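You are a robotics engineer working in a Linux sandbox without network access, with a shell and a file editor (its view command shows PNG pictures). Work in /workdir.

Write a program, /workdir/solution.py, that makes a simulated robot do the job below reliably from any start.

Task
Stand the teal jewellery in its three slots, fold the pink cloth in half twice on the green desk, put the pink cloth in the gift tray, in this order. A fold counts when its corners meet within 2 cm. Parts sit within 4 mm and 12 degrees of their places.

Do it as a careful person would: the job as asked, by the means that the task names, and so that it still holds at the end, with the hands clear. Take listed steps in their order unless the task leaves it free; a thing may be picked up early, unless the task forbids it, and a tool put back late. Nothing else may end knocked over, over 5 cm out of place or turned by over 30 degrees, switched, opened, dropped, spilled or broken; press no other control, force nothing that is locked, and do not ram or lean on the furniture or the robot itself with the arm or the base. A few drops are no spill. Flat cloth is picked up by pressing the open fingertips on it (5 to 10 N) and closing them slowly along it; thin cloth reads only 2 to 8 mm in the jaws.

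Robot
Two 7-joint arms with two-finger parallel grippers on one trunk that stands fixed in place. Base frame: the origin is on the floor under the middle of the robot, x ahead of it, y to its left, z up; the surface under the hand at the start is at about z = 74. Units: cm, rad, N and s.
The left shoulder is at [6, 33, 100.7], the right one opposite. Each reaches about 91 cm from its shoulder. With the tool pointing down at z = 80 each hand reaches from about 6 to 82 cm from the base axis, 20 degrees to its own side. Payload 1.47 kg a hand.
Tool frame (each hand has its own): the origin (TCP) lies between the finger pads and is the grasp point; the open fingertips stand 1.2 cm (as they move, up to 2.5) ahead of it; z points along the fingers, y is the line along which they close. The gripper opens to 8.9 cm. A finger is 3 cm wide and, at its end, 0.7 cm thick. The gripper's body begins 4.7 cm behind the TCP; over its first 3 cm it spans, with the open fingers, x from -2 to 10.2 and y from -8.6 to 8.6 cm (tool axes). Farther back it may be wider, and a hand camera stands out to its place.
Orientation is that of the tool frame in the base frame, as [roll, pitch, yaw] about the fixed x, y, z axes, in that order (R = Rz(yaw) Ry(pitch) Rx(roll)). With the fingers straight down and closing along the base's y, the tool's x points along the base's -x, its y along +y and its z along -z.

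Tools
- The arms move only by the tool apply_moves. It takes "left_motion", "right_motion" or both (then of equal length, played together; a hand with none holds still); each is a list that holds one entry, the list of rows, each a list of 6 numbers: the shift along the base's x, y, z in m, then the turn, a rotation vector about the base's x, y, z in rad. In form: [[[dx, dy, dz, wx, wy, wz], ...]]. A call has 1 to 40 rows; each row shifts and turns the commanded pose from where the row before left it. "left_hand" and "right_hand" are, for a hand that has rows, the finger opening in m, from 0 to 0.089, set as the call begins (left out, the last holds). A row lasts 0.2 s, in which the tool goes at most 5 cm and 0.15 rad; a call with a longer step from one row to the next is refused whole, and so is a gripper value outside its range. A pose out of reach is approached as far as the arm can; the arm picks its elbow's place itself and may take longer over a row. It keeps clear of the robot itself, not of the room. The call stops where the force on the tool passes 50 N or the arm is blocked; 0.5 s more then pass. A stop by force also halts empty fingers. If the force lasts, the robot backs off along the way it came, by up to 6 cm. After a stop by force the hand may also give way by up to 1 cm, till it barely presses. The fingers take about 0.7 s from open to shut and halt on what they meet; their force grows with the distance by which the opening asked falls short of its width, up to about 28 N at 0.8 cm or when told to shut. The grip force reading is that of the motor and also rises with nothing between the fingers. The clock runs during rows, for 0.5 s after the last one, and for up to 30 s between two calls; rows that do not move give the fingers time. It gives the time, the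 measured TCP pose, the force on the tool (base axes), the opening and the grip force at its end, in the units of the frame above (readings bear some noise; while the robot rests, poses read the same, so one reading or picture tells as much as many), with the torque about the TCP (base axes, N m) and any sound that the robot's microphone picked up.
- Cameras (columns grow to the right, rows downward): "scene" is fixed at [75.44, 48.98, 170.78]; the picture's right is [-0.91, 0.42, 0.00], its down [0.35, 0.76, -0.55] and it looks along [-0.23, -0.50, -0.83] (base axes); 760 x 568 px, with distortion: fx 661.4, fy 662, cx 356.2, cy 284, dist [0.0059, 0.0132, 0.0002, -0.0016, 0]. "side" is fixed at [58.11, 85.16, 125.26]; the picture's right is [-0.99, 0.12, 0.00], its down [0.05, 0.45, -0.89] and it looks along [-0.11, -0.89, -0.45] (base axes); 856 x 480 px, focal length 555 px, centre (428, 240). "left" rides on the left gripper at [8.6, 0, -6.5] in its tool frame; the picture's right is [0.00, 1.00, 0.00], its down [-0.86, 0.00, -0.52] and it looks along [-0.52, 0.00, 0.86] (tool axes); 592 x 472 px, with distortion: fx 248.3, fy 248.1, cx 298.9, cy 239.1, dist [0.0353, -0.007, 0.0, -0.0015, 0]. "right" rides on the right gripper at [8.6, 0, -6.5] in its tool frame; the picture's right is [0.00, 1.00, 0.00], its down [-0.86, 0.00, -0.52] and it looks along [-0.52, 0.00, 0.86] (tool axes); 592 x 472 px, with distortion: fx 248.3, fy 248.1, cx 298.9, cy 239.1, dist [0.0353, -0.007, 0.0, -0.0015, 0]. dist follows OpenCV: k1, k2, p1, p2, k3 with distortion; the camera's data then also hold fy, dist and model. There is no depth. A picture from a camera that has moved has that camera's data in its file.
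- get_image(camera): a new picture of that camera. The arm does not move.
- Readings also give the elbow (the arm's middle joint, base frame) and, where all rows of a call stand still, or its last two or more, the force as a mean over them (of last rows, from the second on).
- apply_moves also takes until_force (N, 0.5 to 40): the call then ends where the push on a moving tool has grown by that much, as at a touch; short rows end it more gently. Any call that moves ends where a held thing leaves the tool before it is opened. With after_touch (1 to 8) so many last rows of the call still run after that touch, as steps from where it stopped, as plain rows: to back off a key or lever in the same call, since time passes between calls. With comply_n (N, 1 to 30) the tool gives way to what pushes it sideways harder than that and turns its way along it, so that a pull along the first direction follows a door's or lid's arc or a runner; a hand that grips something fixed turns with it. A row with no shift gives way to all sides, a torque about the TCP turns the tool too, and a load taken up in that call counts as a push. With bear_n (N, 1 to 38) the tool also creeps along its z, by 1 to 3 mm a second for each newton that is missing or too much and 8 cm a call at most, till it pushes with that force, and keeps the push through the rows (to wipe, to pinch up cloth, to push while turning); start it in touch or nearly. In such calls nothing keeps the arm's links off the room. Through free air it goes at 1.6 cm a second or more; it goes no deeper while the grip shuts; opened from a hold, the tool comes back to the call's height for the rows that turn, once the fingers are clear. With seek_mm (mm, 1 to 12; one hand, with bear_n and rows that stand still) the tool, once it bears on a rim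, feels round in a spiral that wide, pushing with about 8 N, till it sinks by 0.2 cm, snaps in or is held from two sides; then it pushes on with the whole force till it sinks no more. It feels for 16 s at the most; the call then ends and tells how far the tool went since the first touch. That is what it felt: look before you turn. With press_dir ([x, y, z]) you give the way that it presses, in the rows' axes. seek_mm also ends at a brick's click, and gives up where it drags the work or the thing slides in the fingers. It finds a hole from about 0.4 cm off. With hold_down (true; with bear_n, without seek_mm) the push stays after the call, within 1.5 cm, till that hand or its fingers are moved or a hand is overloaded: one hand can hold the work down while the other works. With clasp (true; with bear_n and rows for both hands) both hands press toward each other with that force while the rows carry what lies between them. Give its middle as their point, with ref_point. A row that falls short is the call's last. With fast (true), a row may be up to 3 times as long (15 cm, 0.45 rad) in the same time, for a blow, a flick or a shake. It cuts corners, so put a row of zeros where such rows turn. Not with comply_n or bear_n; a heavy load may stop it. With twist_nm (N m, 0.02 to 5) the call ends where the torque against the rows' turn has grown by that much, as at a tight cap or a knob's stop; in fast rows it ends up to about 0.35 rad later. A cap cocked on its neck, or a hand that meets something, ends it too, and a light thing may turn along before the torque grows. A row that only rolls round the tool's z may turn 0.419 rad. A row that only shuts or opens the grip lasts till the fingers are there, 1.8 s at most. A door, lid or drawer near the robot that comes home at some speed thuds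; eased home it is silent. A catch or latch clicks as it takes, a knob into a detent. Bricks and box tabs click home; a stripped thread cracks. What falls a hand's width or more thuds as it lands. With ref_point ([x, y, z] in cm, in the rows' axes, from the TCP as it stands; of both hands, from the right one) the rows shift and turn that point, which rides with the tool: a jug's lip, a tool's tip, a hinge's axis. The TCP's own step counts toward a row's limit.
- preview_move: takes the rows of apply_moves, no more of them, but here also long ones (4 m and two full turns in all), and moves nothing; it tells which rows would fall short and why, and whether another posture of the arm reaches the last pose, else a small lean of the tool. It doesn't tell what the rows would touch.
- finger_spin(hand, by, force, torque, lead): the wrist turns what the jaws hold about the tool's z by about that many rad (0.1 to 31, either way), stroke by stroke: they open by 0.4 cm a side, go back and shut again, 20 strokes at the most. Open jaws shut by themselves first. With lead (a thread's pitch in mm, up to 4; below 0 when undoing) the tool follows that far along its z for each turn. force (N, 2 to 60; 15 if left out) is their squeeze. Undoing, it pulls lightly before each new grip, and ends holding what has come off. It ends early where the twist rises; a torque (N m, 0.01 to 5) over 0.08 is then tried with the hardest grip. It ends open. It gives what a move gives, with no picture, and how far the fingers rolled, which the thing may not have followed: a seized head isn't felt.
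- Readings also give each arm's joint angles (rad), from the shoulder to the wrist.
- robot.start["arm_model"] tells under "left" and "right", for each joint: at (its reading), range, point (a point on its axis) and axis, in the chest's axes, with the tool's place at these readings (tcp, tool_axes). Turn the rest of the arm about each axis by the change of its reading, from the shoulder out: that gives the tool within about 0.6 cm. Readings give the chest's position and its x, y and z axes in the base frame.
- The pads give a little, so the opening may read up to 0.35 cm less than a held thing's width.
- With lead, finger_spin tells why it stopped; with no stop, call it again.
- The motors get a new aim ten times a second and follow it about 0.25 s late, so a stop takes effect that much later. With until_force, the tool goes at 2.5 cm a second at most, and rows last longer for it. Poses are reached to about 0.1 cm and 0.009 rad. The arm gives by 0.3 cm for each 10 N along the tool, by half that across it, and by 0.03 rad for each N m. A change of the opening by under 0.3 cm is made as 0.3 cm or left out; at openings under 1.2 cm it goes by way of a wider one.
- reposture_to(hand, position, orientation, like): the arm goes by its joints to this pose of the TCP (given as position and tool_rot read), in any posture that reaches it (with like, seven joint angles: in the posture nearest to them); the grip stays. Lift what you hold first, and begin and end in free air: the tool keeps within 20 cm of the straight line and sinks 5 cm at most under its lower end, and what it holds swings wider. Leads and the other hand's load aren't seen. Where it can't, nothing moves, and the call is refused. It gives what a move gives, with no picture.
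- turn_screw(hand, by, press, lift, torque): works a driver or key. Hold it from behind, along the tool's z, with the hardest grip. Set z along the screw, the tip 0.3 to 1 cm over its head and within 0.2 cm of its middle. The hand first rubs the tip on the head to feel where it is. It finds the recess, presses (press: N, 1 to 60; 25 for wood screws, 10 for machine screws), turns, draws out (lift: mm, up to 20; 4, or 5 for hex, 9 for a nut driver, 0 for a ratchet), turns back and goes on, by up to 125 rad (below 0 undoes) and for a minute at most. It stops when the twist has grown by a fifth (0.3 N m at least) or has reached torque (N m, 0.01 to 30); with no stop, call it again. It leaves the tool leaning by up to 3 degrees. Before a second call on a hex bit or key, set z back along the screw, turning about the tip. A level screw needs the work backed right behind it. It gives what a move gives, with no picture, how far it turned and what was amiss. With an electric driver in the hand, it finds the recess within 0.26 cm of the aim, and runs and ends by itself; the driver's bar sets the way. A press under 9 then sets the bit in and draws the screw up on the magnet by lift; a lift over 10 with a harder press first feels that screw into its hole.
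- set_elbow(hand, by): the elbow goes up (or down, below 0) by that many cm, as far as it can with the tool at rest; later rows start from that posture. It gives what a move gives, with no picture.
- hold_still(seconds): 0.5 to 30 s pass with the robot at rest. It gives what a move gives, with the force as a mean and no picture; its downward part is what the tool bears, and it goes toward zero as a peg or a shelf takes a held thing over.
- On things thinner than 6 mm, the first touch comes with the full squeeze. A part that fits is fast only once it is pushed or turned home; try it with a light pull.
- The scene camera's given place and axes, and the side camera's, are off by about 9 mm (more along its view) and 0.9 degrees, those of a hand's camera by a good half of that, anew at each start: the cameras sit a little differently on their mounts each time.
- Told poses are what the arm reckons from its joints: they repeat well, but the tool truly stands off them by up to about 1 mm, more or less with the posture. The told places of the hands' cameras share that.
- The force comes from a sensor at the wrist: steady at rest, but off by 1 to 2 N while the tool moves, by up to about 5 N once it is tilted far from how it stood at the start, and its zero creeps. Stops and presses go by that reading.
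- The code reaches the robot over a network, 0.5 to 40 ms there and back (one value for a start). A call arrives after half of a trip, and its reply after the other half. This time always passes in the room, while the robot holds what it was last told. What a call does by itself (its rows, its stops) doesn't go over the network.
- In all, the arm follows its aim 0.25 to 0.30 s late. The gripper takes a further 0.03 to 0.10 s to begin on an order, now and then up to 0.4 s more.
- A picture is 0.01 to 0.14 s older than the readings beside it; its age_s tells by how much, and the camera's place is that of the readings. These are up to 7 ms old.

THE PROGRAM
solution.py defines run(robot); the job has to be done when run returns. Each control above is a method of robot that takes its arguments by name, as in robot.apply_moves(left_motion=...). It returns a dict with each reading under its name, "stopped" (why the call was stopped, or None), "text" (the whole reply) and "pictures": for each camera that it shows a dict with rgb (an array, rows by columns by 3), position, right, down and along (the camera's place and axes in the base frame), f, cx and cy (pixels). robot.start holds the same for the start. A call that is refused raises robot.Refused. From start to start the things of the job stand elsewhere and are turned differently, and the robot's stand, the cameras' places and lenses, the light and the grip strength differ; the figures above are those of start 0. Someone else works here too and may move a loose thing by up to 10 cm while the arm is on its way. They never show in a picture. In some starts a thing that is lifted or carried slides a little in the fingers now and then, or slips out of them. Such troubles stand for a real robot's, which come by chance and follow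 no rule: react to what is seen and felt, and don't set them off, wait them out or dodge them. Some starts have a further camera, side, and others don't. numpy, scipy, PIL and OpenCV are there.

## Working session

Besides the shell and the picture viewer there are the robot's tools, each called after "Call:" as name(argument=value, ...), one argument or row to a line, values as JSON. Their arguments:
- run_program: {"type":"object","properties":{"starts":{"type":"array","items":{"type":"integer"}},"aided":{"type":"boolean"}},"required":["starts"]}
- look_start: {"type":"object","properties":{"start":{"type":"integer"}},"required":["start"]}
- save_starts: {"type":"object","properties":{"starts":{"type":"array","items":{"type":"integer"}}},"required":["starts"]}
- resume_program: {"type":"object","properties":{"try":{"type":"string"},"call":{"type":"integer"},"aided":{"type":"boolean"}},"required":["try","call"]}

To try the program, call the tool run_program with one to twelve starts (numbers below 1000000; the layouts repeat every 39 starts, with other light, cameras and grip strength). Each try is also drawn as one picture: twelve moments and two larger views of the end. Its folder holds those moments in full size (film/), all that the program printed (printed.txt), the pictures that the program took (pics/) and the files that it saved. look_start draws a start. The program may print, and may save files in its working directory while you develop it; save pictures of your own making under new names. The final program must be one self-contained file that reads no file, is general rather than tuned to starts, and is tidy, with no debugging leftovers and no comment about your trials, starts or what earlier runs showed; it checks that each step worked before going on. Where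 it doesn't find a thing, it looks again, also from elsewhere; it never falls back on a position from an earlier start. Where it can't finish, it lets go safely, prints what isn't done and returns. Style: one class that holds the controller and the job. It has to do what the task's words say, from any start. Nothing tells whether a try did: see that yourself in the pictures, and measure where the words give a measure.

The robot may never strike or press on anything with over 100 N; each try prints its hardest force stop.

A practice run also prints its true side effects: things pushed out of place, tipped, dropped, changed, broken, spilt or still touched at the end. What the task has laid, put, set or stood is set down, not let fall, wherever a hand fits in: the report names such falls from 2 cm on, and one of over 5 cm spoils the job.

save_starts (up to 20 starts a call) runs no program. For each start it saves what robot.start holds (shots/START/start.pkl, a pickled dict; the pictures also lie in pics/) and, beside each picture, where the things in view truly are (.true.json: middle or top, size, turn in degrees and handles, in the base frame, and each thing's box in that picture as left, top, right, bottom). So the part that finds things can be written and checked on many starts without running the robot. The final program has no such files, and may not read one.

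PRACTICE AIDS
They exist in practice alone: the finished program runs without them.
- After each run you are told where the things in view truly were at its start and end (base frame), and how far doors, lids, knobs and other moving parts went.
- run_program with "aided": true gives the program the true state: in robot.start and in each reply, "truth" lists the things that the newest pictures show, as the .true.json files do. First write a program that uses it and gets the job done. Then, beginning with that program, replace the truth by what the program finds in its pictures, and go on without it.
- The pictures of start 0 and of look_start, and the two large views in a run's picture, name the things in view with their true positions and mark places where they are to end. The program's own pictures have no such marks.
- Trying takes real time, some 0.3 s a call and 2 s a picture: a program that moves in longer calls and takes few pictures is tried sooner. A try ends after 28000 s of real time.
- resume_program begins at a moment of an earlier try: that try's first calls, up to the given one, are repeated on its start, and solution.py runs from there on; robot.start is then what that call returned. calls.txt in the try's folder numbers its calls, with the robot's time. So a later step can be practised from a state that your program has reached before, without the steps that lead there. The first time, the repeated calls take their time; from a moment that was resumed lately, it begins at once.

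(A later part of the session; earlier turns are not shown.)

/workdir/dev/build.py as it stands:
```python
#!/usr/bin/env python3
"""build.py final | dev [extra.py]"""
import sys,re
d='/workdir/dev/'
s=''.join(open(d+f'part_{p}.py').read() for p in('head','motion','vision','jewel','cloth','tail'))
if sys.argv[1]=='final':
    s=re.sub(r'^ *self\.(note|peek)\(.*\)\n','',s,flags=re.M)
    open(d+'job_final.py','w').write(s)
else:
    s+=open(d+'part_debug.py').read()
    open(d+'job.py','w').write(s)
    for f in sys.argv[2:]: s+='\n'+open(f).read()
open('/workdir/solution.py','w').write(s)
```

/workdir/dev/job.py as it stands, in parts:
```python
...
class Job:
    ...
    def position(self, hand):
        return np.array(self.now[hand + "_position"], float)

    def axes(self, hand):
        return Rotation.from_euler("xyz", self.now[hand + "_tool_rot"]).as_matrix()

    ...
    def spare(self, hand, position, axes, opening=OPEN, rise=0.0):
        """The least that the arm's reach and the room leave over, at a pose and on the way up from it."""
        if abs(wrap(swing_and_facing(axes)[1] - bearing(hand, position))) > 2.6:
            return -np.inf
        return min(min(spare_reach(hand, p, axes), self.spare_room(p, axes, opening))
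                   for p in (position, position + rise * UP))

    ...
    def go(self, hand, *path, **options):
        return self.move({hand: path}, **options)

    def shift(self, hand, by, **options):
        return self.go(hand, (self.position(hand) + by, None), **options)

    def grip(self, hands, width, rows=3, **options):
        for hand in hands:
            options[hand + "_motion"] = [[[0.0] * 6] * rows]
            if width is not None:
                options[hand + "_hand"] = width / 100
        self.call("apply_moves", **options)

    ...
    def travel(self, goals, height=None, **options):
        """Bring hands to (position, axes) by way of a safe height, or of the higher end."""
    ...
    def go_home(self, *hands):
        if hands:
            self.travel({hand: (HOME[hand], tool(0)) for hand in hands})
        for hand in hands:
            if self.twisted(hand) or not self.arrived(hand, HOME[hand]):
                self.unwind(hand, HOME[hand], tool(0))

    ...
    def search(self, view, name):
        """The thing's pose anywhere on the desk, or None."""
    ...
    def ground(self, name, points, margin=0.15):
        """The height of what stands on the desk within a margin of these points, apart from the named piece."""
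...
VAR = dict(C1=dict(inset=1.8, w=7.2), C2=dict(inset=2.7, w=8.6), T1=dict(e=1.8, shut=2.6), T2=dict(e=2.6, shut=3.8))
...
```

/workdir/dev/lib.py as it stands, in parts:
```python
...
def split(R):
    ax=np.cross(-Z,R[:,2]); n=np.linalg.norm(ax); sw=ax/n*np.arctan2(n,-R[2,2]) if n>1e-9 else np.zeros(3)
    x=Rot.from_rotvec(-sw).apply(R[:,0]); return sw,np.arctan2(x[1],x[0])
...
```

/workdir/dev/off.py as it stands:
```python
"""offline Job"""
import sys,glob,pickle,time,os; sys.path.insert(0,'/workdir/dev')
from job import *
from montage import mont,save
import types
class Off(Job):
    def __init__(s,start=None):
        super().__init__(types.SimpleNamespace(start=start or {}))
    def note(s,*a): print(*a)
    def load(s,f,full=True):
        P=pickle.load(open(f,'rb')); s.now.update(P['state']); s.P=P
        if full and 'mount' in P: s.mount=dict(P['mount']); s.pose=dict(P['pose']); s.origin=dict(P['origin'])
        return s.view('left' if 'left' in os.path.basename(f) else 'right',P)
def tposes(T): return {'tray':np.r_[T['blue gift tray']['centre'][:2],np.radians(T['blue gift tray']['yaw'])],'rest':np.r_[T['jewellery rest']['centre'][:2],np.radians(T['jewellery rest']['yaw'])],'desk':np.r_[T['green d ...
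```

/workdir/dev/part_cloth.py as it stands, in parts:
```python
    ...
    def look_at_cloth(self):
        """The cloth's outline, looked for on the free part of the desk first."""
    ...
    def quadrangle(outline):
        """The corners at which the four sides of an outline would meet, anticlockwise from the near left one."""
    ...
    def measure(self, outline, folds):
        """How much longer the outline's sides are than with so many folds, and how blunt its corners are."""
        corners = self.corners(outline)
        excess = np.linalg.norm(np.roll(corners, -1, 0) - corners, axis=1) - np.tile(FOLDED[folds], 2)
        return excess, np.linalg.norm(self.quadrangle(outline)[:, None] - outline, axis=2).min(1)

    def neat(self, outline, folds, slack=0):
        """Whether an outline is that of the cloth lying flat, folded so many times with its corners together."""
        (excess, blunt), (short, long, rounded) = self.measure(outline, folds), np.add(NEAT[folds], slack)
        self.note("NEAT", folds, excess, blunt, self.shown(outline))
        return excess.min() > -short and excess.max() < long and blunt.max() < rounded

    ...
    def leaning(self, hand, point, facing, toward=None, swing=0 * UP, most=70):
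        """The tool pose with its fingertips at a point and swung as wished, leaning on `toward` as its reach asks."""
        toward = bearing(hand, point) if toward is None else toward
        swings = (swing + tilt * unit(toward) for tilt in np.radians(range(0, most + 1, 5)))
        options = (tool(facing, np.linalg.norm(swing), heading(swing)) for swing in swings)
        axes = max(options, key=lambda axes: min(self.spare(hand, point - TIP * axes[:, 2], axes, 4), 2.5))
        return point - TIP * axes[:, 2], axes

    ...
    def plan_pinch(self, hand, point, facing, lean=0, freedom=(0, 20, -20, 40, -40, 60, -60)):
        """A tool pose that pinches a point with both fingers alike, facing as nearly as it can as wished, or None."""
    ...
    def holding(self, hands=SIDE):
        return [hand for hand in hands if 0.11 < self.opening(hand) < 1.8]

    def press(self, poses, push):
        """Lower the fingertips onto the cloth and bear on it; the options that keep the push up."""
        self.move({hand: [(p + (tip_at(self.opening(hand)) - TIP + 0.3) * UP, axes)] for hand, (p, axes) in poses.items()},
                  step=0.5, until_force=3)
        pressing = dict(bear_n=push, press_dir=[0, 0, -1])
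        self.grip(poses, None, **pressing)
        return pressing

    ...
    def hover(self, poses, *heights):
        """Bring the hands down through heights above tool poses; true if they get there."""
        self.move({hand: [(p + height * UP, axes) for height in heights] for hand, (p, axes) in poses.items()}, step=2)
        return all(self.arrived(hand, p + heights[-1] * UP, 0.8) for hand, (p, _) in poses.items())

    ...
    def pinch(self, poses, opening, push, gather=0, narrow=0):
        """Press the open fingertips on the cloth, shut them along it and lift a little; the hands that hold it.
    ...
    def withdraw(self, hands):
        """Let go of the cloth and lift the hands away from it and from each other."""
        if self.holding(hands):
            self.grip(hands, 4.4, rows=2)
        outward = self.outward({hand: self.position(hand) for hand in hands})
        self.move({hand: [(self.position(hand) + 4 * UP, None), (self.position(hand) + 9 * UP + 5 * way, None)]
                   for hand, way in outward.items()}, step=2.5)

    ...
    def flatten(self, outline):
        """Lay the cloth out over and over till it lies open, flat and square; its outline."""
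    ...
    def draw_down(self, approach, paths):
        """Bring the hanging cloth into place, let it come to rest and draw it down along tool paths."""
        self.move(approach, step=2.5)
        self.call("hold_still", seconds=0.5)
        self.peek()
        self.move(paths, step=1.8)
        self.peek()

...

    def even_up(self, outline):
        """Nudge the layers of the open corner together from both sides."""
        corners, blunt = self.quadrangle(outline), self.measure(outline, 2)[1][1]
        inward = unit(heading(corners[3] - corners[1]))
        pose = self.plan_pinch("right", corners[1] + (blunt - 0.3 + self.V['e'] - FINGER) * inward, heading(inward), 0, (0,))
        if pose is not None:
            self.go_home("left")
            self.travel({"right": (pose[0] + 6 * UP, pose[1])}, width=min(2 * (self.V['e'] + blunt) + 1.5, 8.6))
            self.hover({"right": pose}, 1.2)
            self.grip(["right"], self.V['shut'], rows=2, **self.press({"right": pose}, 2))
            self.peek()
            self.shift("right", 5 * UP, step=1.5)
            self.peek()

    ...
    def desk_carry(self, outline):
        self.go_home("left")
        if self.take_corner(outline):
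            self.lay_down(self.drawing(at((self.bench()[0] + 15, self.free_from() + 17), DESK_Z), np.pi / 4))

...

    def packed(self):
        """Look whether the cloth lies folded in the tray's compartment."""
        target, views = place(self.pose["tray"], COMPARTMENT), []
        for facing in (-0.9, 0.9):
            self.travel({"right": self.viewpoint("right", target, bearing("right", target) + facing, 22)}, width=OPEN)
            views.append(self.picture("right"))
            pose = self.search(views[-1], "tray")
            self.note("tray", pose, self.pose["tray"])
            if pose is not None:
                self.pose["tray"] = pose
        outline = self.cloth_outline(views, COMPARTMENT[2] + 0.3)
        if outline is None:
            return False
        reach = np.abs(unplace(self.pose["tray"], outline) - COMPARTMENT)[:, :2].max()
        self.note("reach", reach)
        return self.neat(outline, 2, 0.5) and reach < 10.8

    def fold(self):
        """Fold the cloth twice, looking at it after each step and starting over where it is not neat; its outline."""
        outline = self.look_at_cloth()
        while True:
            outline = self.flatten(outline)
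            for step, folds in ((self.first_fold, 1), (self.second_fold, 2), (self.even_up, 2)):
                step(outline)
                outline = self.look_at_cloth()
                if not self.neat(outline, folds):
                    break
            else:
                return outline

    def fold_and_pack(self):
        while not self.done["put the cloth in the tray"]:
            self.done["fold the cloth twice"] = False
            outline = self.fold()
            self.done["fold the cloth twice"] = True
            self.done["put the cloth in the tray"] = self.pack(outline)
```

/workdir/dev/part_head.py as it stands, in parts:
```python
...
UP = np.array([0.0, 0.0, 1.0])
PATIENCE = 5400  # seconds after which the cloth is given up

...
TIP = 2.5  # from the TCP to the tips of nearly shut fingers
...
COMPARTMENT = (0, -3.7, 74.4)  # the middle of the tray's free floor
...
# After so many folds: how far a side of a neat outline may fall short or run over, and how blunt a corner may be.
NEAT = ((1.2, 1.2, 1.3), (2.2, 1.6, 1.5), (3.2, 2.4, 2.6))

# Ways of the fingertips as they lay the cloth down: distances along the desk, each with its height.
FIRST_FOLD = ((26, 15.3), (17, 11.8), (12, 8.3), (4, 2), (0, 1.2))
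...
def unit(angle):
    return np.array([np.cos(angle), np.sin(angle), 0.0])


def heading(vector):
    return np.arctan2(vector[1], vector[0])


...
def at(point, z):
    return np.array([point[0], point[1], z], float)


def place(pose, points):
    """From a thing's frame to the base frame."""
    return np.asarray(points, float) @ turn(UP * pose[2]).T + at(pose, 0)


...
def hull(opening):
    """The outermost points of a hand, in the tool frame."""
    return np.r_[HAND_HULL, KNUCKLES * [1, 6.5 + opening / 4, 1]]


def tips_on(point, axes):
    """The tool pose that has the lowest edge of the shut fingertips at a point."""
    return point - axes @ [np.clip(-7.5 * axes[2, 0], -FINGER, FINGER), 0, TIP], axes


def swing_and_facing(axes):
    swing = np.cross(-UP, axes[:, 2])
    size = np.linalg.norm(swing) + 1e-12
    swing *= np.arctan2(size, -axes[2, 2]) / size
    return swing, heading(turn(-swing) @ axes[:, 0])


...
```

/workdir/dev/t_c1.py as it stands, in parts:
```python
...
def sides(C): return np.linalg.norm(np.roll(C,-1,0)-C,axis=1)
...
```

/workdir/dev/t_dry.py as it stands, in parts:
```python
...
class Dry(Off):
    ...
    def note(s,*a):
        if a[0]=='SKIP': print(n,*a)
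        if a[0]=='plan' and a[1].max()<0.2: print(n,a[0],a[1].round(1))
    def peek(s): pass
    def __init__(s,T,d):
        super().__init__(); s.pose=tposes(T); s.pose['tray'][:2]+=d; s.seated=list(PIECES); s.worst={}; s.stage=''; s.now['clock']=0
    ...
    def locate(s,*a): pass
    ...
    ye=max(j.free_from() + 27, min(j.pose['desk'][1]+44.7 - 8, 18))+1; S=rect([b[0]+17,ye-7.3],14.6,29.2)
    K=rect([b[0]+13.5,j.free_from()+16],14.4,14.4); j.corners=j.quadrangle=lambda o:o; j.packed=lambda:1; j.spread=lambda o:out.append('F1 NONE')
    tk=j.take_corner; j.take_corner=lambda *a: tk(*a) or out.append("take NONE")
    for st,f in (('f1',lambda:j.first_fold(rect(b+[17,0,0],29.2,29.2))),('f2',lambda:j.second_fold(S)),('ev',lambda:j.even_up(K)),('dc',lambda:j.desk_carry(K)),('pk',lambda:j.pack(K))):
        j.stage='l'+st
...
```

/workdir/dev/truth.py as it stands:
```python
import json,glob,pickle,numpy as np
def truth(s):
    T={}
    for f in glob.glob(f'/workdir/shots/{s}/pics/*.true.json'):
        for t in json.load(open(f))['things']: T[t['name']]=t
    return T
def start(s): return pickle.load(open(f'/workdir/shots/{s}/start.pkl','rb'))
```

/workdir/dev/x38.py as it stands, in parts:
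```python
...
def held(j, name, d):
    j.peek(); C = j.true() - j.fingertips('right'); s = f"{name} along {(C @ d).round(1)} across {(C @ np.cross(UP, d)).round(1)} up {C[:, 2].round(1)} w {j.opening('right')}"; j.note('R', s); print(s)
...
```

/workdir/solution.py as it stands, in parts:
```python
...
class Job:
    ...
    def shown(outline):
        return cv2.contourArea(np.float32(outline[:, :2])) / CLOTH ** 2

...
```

View /workdir/view/a.png

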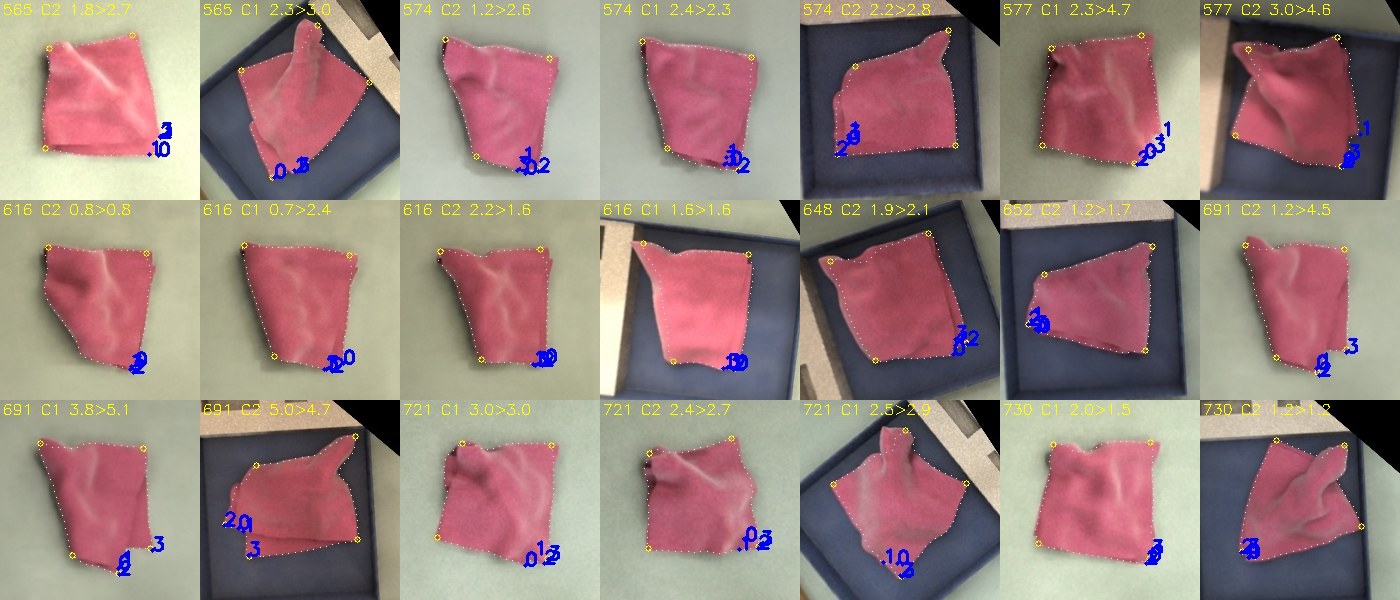

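```bash
cd /workdir; cp dev/part_cloth.py dev/old_cloth_127.py; python3 - <<'E'
import re
s=open('dev/part_cloth.py').read()
a=s.index('    def even_up('); b=s.index('    def packed(')
new='''    def notch(self, outline):
        """How far the layers of the folded cloth's open corner stay back from where its sides would meet."""
        return self.measure(outline, 2)[1][1]

    def even_up(self, outline):
        """Nudge the layers of the open corner together from both sides."""
        corners, notch = self.quadrangle(outline), self.notch(outline)
        inward = unit(heading(corners[3] - corners[1]))
        pose = self.plan_pinch("right", corners[1] + (notch + 0.4) * inward, heading(inward), 0, [0])
        if pose is not None:
            self.go_home("left")
            self.travel({"right": (pose[0] + 6 * UP, pose[1])}, width=min(2 * notch + 5.9, 8.6))
            if self.hover({"right": pose}, 1.2):
                self.grip(["right"], 3.1, rows=2, **self.press({"right": pose}, 2))
            self.shift("right", 5 * UP, step=1.5)

    def fold_flat_cloth(self, outline):
        """Fold the open cloth twice and even it up, looking after each step; its outline, or None if it is not neat.

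        The more of its time has gone, the less exacting the robot is about the open corner.
        """
        for step, folds in ((self.first_fold, 1), (self.second_fold, 2)):
            step(outline)
            outline = self.look_at_cloth()
            if not self.neat(outline, folds):
                return None
        leeway = (self.now["clock"] / PATIENCE) ** 2
        for notch_before in (1.5, 0.8):
            if self.notch(outline) > notch_before + leeway:
                break
            self.even_up(outline)
            outline = self.look_at_cloth()
            if self.neat(outline, 2) and self.notch(outline) < 0.5 + leeway:
                return outline
        return None

    # -------------------------------------------------------- packing the cloth

    def corner_path(self, end, inward, steps):
        """Tool poses for the held corner, each so far toward the cloth's middle from a point and so high above it."""
        poses = (self.leaning("right", end + along * inward + height * UP, heading(inward)) for along, height in steps)
        return [tips_on(position + TIP * axes[:, 2], axes) for position, axes in poses]

    def take_corner(self, outline):
        """Gather all layers of the folded cloth's open corner and lift it; true if it is held."""
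        corners = self.quadrangle(outline)
        inward = unit(heading(corners[3] - corners[1]))
        spot = corners[1] + 2.7 * inward
        pose = self.plan_pinch("right", spot, heading(inward), 0, (0, 10, -10))
        if pose is not None and self.pinch({"right": pose}, 8.6, 3):
            self.go("right", *self.corner_path(spot, inward, LIFTING), step=2.5)
            return bool(self.holding(["right"]))
        self.withdraw(["right"])
        return False

    def part_fingers(self, pose):
        """Bear on the cloth and open the fingers along it, which draws the ridge between them flat."""
        pressing = self.press({"right": pose}, 5)
        for width in (4, 5.4, 6.5):
            self.grip(["right"], width, rows=2, **pressing)
        self.shift("right", 5 * UP, step=2)

    def plan_packing(self):
        """The tool path that lays the cloth along a diagonal of the compartment, clear of the jewellery."""
        middle, plans = place(self.pose["tray"], COMPARTMENT), []
        for rank, diagonal in enumerate(self.pose["tray"][2] + np.radians([45, 135, -135, -45])):
            path = self.corner_path(middle - 5.6 * unit(diagonal), unit(diagonal), LAYING + SMOOTHING)
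            body = np.concatenate([position + hull(6.5) @ axes.T for position, axes in path])
            room = min((body[:, 2] - self.ground(None, body, 2.5)).min(), *(self.spare("right", *pose, 6.5) for pose in path))
            lean = np.linalg.norm(swing_and_facing(path[-1][1])[0])
            plans.append((min(room, 1) - lean - rank / 10, path))
        self.note("plan", np.array([p[0] for p in plans]))
        return max(plans, key=lambda plan: plan[0])[1]

    def pack(self, outline):
        """Carry the folded cloth by its open corner into the compartment and smooth it; true if it lies there neatly."""
        self.go_home("left")
        self.locate("tray", "right")
        if not self.take_corner(outline):
            return False
        above, first, *path, low, corner, over_ridge, ridge = self.plan_packing()
        self.draw_down({"right": [(at(self.position("right"), above[0][2]), None), above, first]}, {"right": path})
        self.go("right", low, step=0.5, until_force=5)
        self.part_fingers(corner)
        self.go("right", over_ridge, width=2.4)
        self.hover({"right": ridge}, 1.2)
        self.part_fingers(ridge)
        return self.packed()

'''
s=s[:a]+new+s[b:]
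a=s.index('    def fold(self)')
s=s[:a]+'''    def fold_and_pack(self):
        """Flatten, fold and pack the cloth, and start over wherever it does not come out neat."""
        while not self.done["put the cloth in the tray"]:
            self.done["fold the cloth twice"] = False
            outline = self.fold_flat_cloth(self.flatten(self.look_at_cloth()))
            if outline is not None:
                self.done["fold the cloth twice"] = True
                self.done["put the cloth in the tray"] = self.pack(outline)
'''
open('dev/part_cloth.py','w').write(s)
h=open('dev/part_head.py').read()
h=re.sub(r'DRAWING = .*','''LIFTING = ((5, 4), (9.5, 11.8), (13.6, 19.6))
LAYING = ((13.6, 28.5), (13.6, 19.6), (13.6, 14.1), (8.6, 7.9), (3.4, 3), (0, 0.4), (0, 0))
SMOOTHING = ((2.4, 5), (2.4, 0))''',h).replace('as they lay the cloth down: distances','as they handle the cloth: distances')
open('dev/part_head.py','w').write(h)
t=open('dev/t_dry.py').read()
t=t.replace("('dc',lambda:j.desk_carry(K)),","").replace("j.corners=j.quadrangle=lambda o:o;","j.corners=j.quadrangle=lambda o:o; j.notch=lambda o:1;").replace("    def peek(s): pass","    def peek(s): pass\n    def pinch(s,poses,*a,**k): Off.pinch(s,poses,*a,**k); return list(poses)").replace("<0.2)","<0.6)")
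open('dev/t_dry.py','w').write(t)
E
python3 dev/build.py dev 2>&1 | tail -2; cd dev; timeout 100 python3 t_dry.py 2>&1 | cut -c1-220 | tail -20; cd ..; python3 - <<'E'
import glob,re,ast,numpy as np
R=[]
for run in sorted(glob.glob('/workdir/runs/12[567]_*')):
    L=[l for l in open(run+'/log.txt') if not l.startswith('   ')]; st=0
    for l in L:
        if 'R second_fold end' in l: st=1
        if ' TOP ' in l: C=np.array(ast.literal_eval(re.search(r'\[\[.*?\]\]',l)[0]))
        if st and 'NEAT 2' in l: R.append((round(np.linalg.norm(C[:,None]-C,axis=2).max(),1),' '.join(l.split('NEAT 2')[1].split()))); st=0
for r in sorted(R): print(*r)
E
```

```text
9 [50. 21.] room 22 ["f2 clear 0.4 ('r', '[68. 10. 77.]', '[-0.   0.5 -0.8]', -102)"]
13 [50. 10.] room 22 ["f1 apart -2.0 ('l', '[78. -5. 91.]', '[ 0.3 -0.6 -0.8]', 0)"]
22 [50. 13.] room 28 ["f1 apart -2.0 ('l', '[78. -5. 91.]', '[ 0.3 -0.6 -0.8]', 0)"]
0.5 [0.16 0.38 0.12 0.4 ] [0.41 0.43 0.3 0.55] 0.26
0.7 [ 0.24 0.26 -0.23 -0.91] [0.32 0.21 0.41 0.37] 0.24
0.8 [ 0.54 0.2 -0.16 0.47] [0.3 0.23 0.3 0.71] 0.26
0.9 [ 0.73 0.24 -1.37 -0.86] [0.76 0.34 0.23 1.65] 0.25
1.0 [ 0.35 0.28 -0.81 -0.51] [0.49 0.31 0.32 1.16] 0.25
1.1 [0.07 0.49 0.07 0.26] [0.49 0.36 0.33 0.36] 0.26
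1.4 [ 1.21 0.07 -0.52 -1.17] [1.08 0.36 0.31 0.83] 0.26
1.6 [ 1.08 -1.36 -0.2 0.04] [0.78 1.04 0.22 0.7 ] 0.26
1.8 [ 0.52 0.3 -0.5 0.24] [0.98 0.87 0.24 0.64] 0.26
1.8 [ 1.78 0.07 -0.3 -0.79] [1.53 0.33 0.49 0.57] 0.26
1.9 [-1.07 1.35 -0.48 0.22] [0.5 1.28 0.22 0.49] 0.26
2.0 [ 0.48 0.46 -0.38 0.25] [0.3 0.41 0.37 0.67] 0.26
2.0 [-0.45 1.65 -0.75 -0.27] [0.68 0.96 0.49 0.51] 0.26
2.0 [-1.04 1.4 -0.3 -0.76] [0.48 1.14 0.45 1.21] 0.26
2.1 [ 0.56 0.51 -1.36 -0.78] [1.41 0.62 0.29 0.75] 0.25
2.2 [ 0.32 -0.12 0.1 0.1 ] [0.34 1.7 0.26 0.6 ] 0.26
2.2 [ 0.7 0.42 -0.8 -0.77] [0.9 1.28 0.3 1. ] 0.26
2.2 [ 1.15 0.08 -1.7 -0.67] [0.78 1.62 0.55 0.67] 0.26
2.4 [-0.83 1.47 0.05 0.01] [0.85 1.6 0.44 0.41] 0.27
2.4 [-1.03 1.67 -0.38 0.1 ] [1.72 1.48 0.34 0.6 ] 0.27
2.5 [-0.95 1.37 -0.2 0.04] [0.7 1.56 0.38 0.5 ] 0.26
2.8 [ 0.73 0.03 -0.92 -1.47] [0.79 2.12 0.41 1.15] 0.26
2.9 [ 1.13 0.8 -1.62 -1.69] [0.65 0.91 0.32 1.11] 0.25
2.9 [ 1.56 0.21 -0.86 -1.59] [0.93 1.42 0.41 1.35] 0.26
3.0 [ 1.83 -0.13 -1.14 -1.84] [1.03 1.73 0.51 1.09] 0.26
3.5 [ 2.36 -0.29 -0.66 -2.72] [1.95 1.29 0.6 1.06] 0.26
3.7 [ 2.44 -0.02 -1.09 -1.5 ] [2.26 0.91 0.3 1.08] 0.27
4.8 [ 2.89 -0.36 -0.45 -2.44] [2.27 2.08 0.71 0.74] 0.28
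5.0 [-1.96 2.19 -0.29 -0.95] [0.43 2.67 0.36 1.23] 0.26
```

```bash
cd /workdir; python3 - <<'E'
import glob,re,ast,numpy as np
R=[]
for run in sorted(glob.glob('/workdir/runs/12[457]_*')):
    L=[l for l in open(run+'/log.txt') if not l.startswith('   ')]; st=0; var=''; first=True
    for l in L:
        if ' VAR ' in l: var=l.split()[-1]; st=var[0]=='G' or (var[0]=='T' and first); first=False
        if ' TOP ' in l: C=np.array(ast.literal_eval(re.search(r'\[\[.*?\]\]',l)[0]))
        if st and ' reach ' in l: var+=' reach'+l.split()[-1]
        if st and 'NEAT 2' in l: R.append((var[0],round(np.linalg.norm(C[:,None]-C,axis=2).max(),1),var,' '.join(l.split('NEAT 2')[1].split()))); st=0
for r in sorted(R): print(*r[1:])
E
```

```text
1.3 G1 [-0.71 0.14 -0.19 -0.53] [0.58 0.24 0.51 0.77] 0.24
1.4 G1 [-0.44 -0.19 -1.18 -0.38] [0.26 1.14 0.46 1.41] 0.25
1.7 G1 [-1.96 0.73 0.24 0.44] [0.34 0.83 0.41 0.53] 0.25
1.9 G1 [ 1.34 -0.09 0.11 -1.09] [1.05 1.55 0.27 0.46] 0.27
2.2 G1 reach9.91 [-0.06 0.63 0.5 -1.43] [0.8 1.04 1.16 0.75] 0.25
3.0 G1 reach10.34 [-0.77 0.53 -0.35 -1.81] [0.84 1.62 1.14 0.7 ] 0.24
3.1 G1 [-6.11 -0.6 0.02 -0.83] [1.65 1.5 0.52 1.42] 0.2
3.2 G1 [-0.46 0.37 0.3 -2.08] [1.55 1. 0.61 1.04] 0.25
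3.2 G1 [-0.71 -3.65 -0.29 -1.89] [0.78 0.22 1.47 0.86] 0.21
3.5 G2 [ 0.52 2.52 -0.36 -1.54] [1.34 1.18 0.54 0.27] 0.27
3.6 G1 [-0.46 0.16 -0.55 -0.01] [0.22 0.33 0.4 0.67] 0.24
3.8 G1 [-0.28 -1.71 -0.08 -0. ] [0.34 0.38 1.15 0.72] 0.24
4.1 G1 [-2.44 0.23 0.24 0. ] [0.26 0.29 0.95 0.82] 0.23
4.3 G3 [-1.44 -0.09 -0.33 0.69] [0.39 1.73 0.21 1.65] 0.26
6.7 G3 [-0.14 -0.16 -6.14 2.82] [0.61 1.55 1.07 1.76] 0.24
9.8 G1 reach12.08 [ 1.43 -0.56 -5.14 2.22] [1.06 2.28 1.15 1.33] 0.24
15.8 G3 [-1.97 -4.71 2.31 5.9 ] [3.31 0.5 1.15 0.25] 0.25
16.8 G3 [-4.33 3.75 -4.54 5.58] [2.36 1.24 2.63 1.43] 0.3
0.8 T2 [ 0.32 -0.05 -0.17 -0.89] [0.43 0.23 0.45 0.34] 0.24
1.2 T1 [ 0.58 0.25 -0.57 -0.61] [0.9 0.29 0.36 0.88] 0.26
1.2 T2 [ 0.35 0.05 -1.51 -0.51] [0.77 0.34 0.24 1.72] 0.25
1.2 T2 [ 0.59 -0.63 -0.05 0.06] [0.67 0.21 0.25 0.74] 0.25
1.8 T1 [-0.22 1.21 -0.23 -1.19] [0.42 0.55 0.49 1.01] 0.25
1.9 T1 [-0.44 1.32 0.06 0.01] [0.79 0.93 0.53 0.37] 0.27
2.0 T2 [ 0.52 -0.95 -1.03 -0.89] [1.31 0.42 0.48 1.14] 0.24
2.3 T2 [ 0.44 0.04 -0.92 -1.4 ] [0.77 1.55 0.46 1.16] 0.26
3.0 T1 [ 2.04 0.1 -0.85 -2.69] [1.85 0.8 0.42 1.29] 0.26
```

```bash
cd /workdir; python3 - <<'E'
import re
s=open('dev/part_cloth.py').read()
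s=s.replace('''        for step, folds in ((self.first_fold, 1), (self.second_fold, 2)):
            step(outline)
            outline = self.look_at_cloth()
            if not self.neat(outline, folds):
                return None
        leeway = (self.now["clock"] / PATIENCE) ** 2
''','''        leeway = (self.now["clock"] / PATIENCE) ** 2
        for step, folds in ((self.first_fold, 1), (self.second_fold, 2)):
            step(outline)
            outline = self.look_at_cloth()
            if not self.neat(outline, folds, leeway):
                return None
''').replace("if self.neat(outline, 2) and self.notch(outline) < 0.5 + leeway:","if self.neat(outline, 2, leeway) and self.notch(outline) < 0.5 + leeway:").replace("less exacting the robot is about the open corner.","less exacting the robot is.").replace("self.neat(outline, 2, 0.5) and reach","self.neat(outline, 2, 0.8) and reach")
open('dev/part_cloth.py','w').write(s)
h=open('dev/part_head.py').read().replace("(3.2, 2.4, 2.6))","(1.6, 1.55, 1.75))").replace("PATIENCE = 5400","PATIENCE = 4500")
open('dev/part_head.py','w').write(h)
open('dev/x_test.py','w').write('''

import time
PATIENCE = 1300


class Timed(Job):
    """The job with a log and a limit on real time."""
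    began = None

    def note(self, *a):
        with open("log.txt", "a") as f:
            print(f"{self.now['clock']:6.1f}", *[np.round(x, 2) if isinstance(x, (float, np.ndarray)) else x for x in a], file=f)

    def peek(self):
        pass

    def look_at_cloth(self):
        if time.time() - self.began > 60 * 60:
            raise RuntimeError("the practice time is over")
        return super().look_at_cloth()


def run(robot):
    Timed.began = time.time()
    job = Timed(robot)
    job.run()
    job.note("real", time.time() - job.began)
''')
E
cat dev/build.py; cat dev/part_head.py dev/part_motion.py dev/part_vision.py dev/part_jewel.py dev/part_cloth.py dev/part_tail.py dev/x_test.py > /tmp/sol_test.py; python3 -m pyflakes /tmp/sol_test.py 2>&1 | head; grep -n "self\.V\b\|self\.true\|truth" /tmp/sol_test.py; grep -n "self.note(" /tmp/sol_test.py | cut -c1-170; sed -n '/def __init__/,/^$/p' /tmp/sol_test.py | head -24
```

```text
#!/usr/bin/env python3
"""build.py final | dev [extra.py]"""
import sys,re
d='/workdir/dev/'
s=''.join(open(d+f'part_{p}.py').read() for p in('head','motion','vision','jewel','cloth','tail'))
if sys.argv[1]=='final':
    s=re.sub(r'^ *self\.(note|peek)\(.*\)\n','',s,flags=re.M)
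    open(d+'job_final.py','w').write(s)
else:
    s+=open(d+'part_debug.py').read()
    open(d+'job.py','w').write(s)
    for f in sys.argv[2:]: s+='\n'+open(f).read()
open('/workdir/solution.py','w').write(s)
python3.13: No module named pyflakes
639:        self.note("fit", name, best.x, np.median(np.abs(best.fun)))
829:        self.note("stray", name, centre, axis, hand)
853:            self.note("touch", aside, self.position("right") - home, self.force("right"))
893:                self.note("in slot", name, self.likeness(view, name, *self.seat(name)))
977:            self.note("relocated", name, error)
1114:        self.note("NEAT", folds, excess, blunt, self.shown(outline))
1172:            self.note("rock", np.array([(self.rocking(h) - unloaded[h]) @ self.axes(h)[:, 0] for h in poses]))
1176:        self.note("rock", np.array([(self.rocking(h) - unloaded[h]) @ self.axes(h)[:, 0] for h in poses]), 'end')
1204:            self.note("shut", *map(self.opening, poses))
1282:                self.note("pair", 0, "x", *(tip["point"][:2] for tip in pair))
1350:        self.note("span", span, self.force("left"), self.force("right"))
1368:        self.note("opening", opening)
1394:            self.note('SKIP')
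1415:            self.note("square", skew, pulls)
1432:            self.note("NEAT", 0, excess, blunt)
1565:        self.note("plan", np.array([p[0] for p in plans]))
1590:            self.note("tray", pose, self.pose["tray"])
1597:        self.note("reach", reach)
    def __init__(self, robot):
        self.robot = robot
        self.now = dict(robot.start)
        self.mount = {hand: np.zeros(6) for hand in SIDE}
        self.pose = {}
        self.origin = {}
        self.seated = []
        self.chance = np.random.default_rng()
        self.done = dict.fromkeys(["fold the cloth twice", "put the cloth in the tray"], False)
```

```bash
cd /workdir; python3 dev/build.py final && python3 - <<'E'
import ast,builtins,importlib.util,numpy as np,re
for f in ('/workdir/solution.py','/tmp/sol_test.py'):
    src=open(f).read(); t=ast.parse(src)
    stored={n.id for n in ast.walk(t) if isinstance(n,ast.Name) and not isinstance(n.ctx,ast.Load)}|{a.arg for a in ast.walk(t) if isinstance(a,ast.arg)}|{n.name for n in ast.walk(t) if isinstance(n,(ast.FunctionDef,ast.ClassDef,ast.ExceptHandler))}|{(a.asname or a.name) for n in ast.walk(t) if isinstance(n,(ast.Import,ast.ImportFrom)) for a in n.names}
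    loads={n.id for n in ast.walk(t) if isinstance(n,ast.Name) and isinstance(n.ctx,ast.Load)}
    defs={n.name for n in ast.walk(t) if isinstance(n,ast.FunctionDef)}|set(re.findall(r'self\.(\w+) =',src))
    print(f,'undefined',loads-stored-set(dir(builtins)),'attrs',set(re.findall(r'self\.(\w+)',src))-defs,'unused',{d for d in defs if len(re.findall(r'\b'+d+r'\b',src))<2},{n for n in stored if n.isupper() and n not in loads})
sp=importlib.util.spec_from_file_location('s','/workdir/solution.py'); m=importlib.util.module_from_spec(sp); sp.loader.exec_module(m)
import pickle,glob
O=[pickle.load(open(f,'rb'))['outline'] for f in sorted(glob.glob('/workdir/runs/127_start691/c*_top.pkl'))]
class R: start=dict(clock=500)
j=m.Job(R); it=iter(O[6:]); j.look_at_cloth=lambda:next(it); j.first_fold=j.second_fold=j.even_up=lambda o:print('step',round(j.shown(o),2))
print(j.fold_flat_cloth(O[5]) is not None)
E
cp /tmp/sol_test.py solution.py
```

```text
Traceback (most recent call last):
  File "<stdin>", line 7, in <module>
AttributeError: 'NoneType' object has no attribute 'isupper'
```

```bash
cd /workdir; cat > dev/t_lint.py <<'E'
import ast,builtins,importlib.util,numpy as np,re
for f in ('/workdir/dev/job_final.py','/tmp/sol_test.py'):
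    src=open(f).read(); t=ast.parse(src)
    stored={n.id for n in ast.walk(t) if isinstance(n,ast.Name) and not isinstance(n.ctx,ast.Load)}|{a.arg for a in ast.walk(t) if isinstance(a,ast.arg)}|{n.name for n in ast.walk(t) if isinstance(n,(ast.FunctionDef,ast.ClassDef,ast.ExceptHandler))}|{(a.asname or a.name) for n in ast.walk(t) if isinstance(n,(ast.Import,ast.ImportFrom)) for a in n.names}
    loads={n.id for n in ast.walk(t) if isinstance(n,ast.Name) and isinstance(n.ctx,ast.Load)}
    defs={n.name for n in ast.walk(t) if isinstance(n,ast.FunctionDef)}|set(re.findall(r'self\.(\w+) =',src))
    print(f,'undefined',loads-stored-set(dir(builtins)),'attrs',set(re.findall(r'self\.(\w+)',src))-defs,'unused',{d for d in defs if len(re.findall(r'\b'+d+r'\b',src))<2},{n for n in stored if n and n.isupper() and n not in loads})
sp=importlib.util.spec_from_file_location('s','/workdir/dev/job_final.py'); m=importlib.util.module_from_spec(sp); sp.loader.exec_module(m)
import pickle,glob
O=[pickle.load(open(f,'rb'))['outline'] for f in sorted(glob.glob('/workdir/runs/127_start691/c*_top.pkl'))]
class R: start=dict(clock=500)
j=m.Job(R); it=iter(O[6:]); j.look_at_cloth=lambda:next(it); j.first_fold=j.second_fold=j.even_up=lambda o:print('step',round(j.shown(o),2))
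print(j.fold_flat_cloth(O[5]) is not None)
E
python3 dev/t_lint.py; tail -8 solution.py
```

```text
/workdir/dev/job_final.py undefined set() attrs set() unused {'__init__'} set()
/tmp/sol_test.py undefined set() attrs {'began'} unused {'__init__'} set()
step 1.01
step 0.5
step 0.26
True
        return super().look_at_cloth()


def run(robot):
    Timed.began = time.time()
    job = Timed(robot)
    job.run()
    job.note("real", time.time() - job.began)
```

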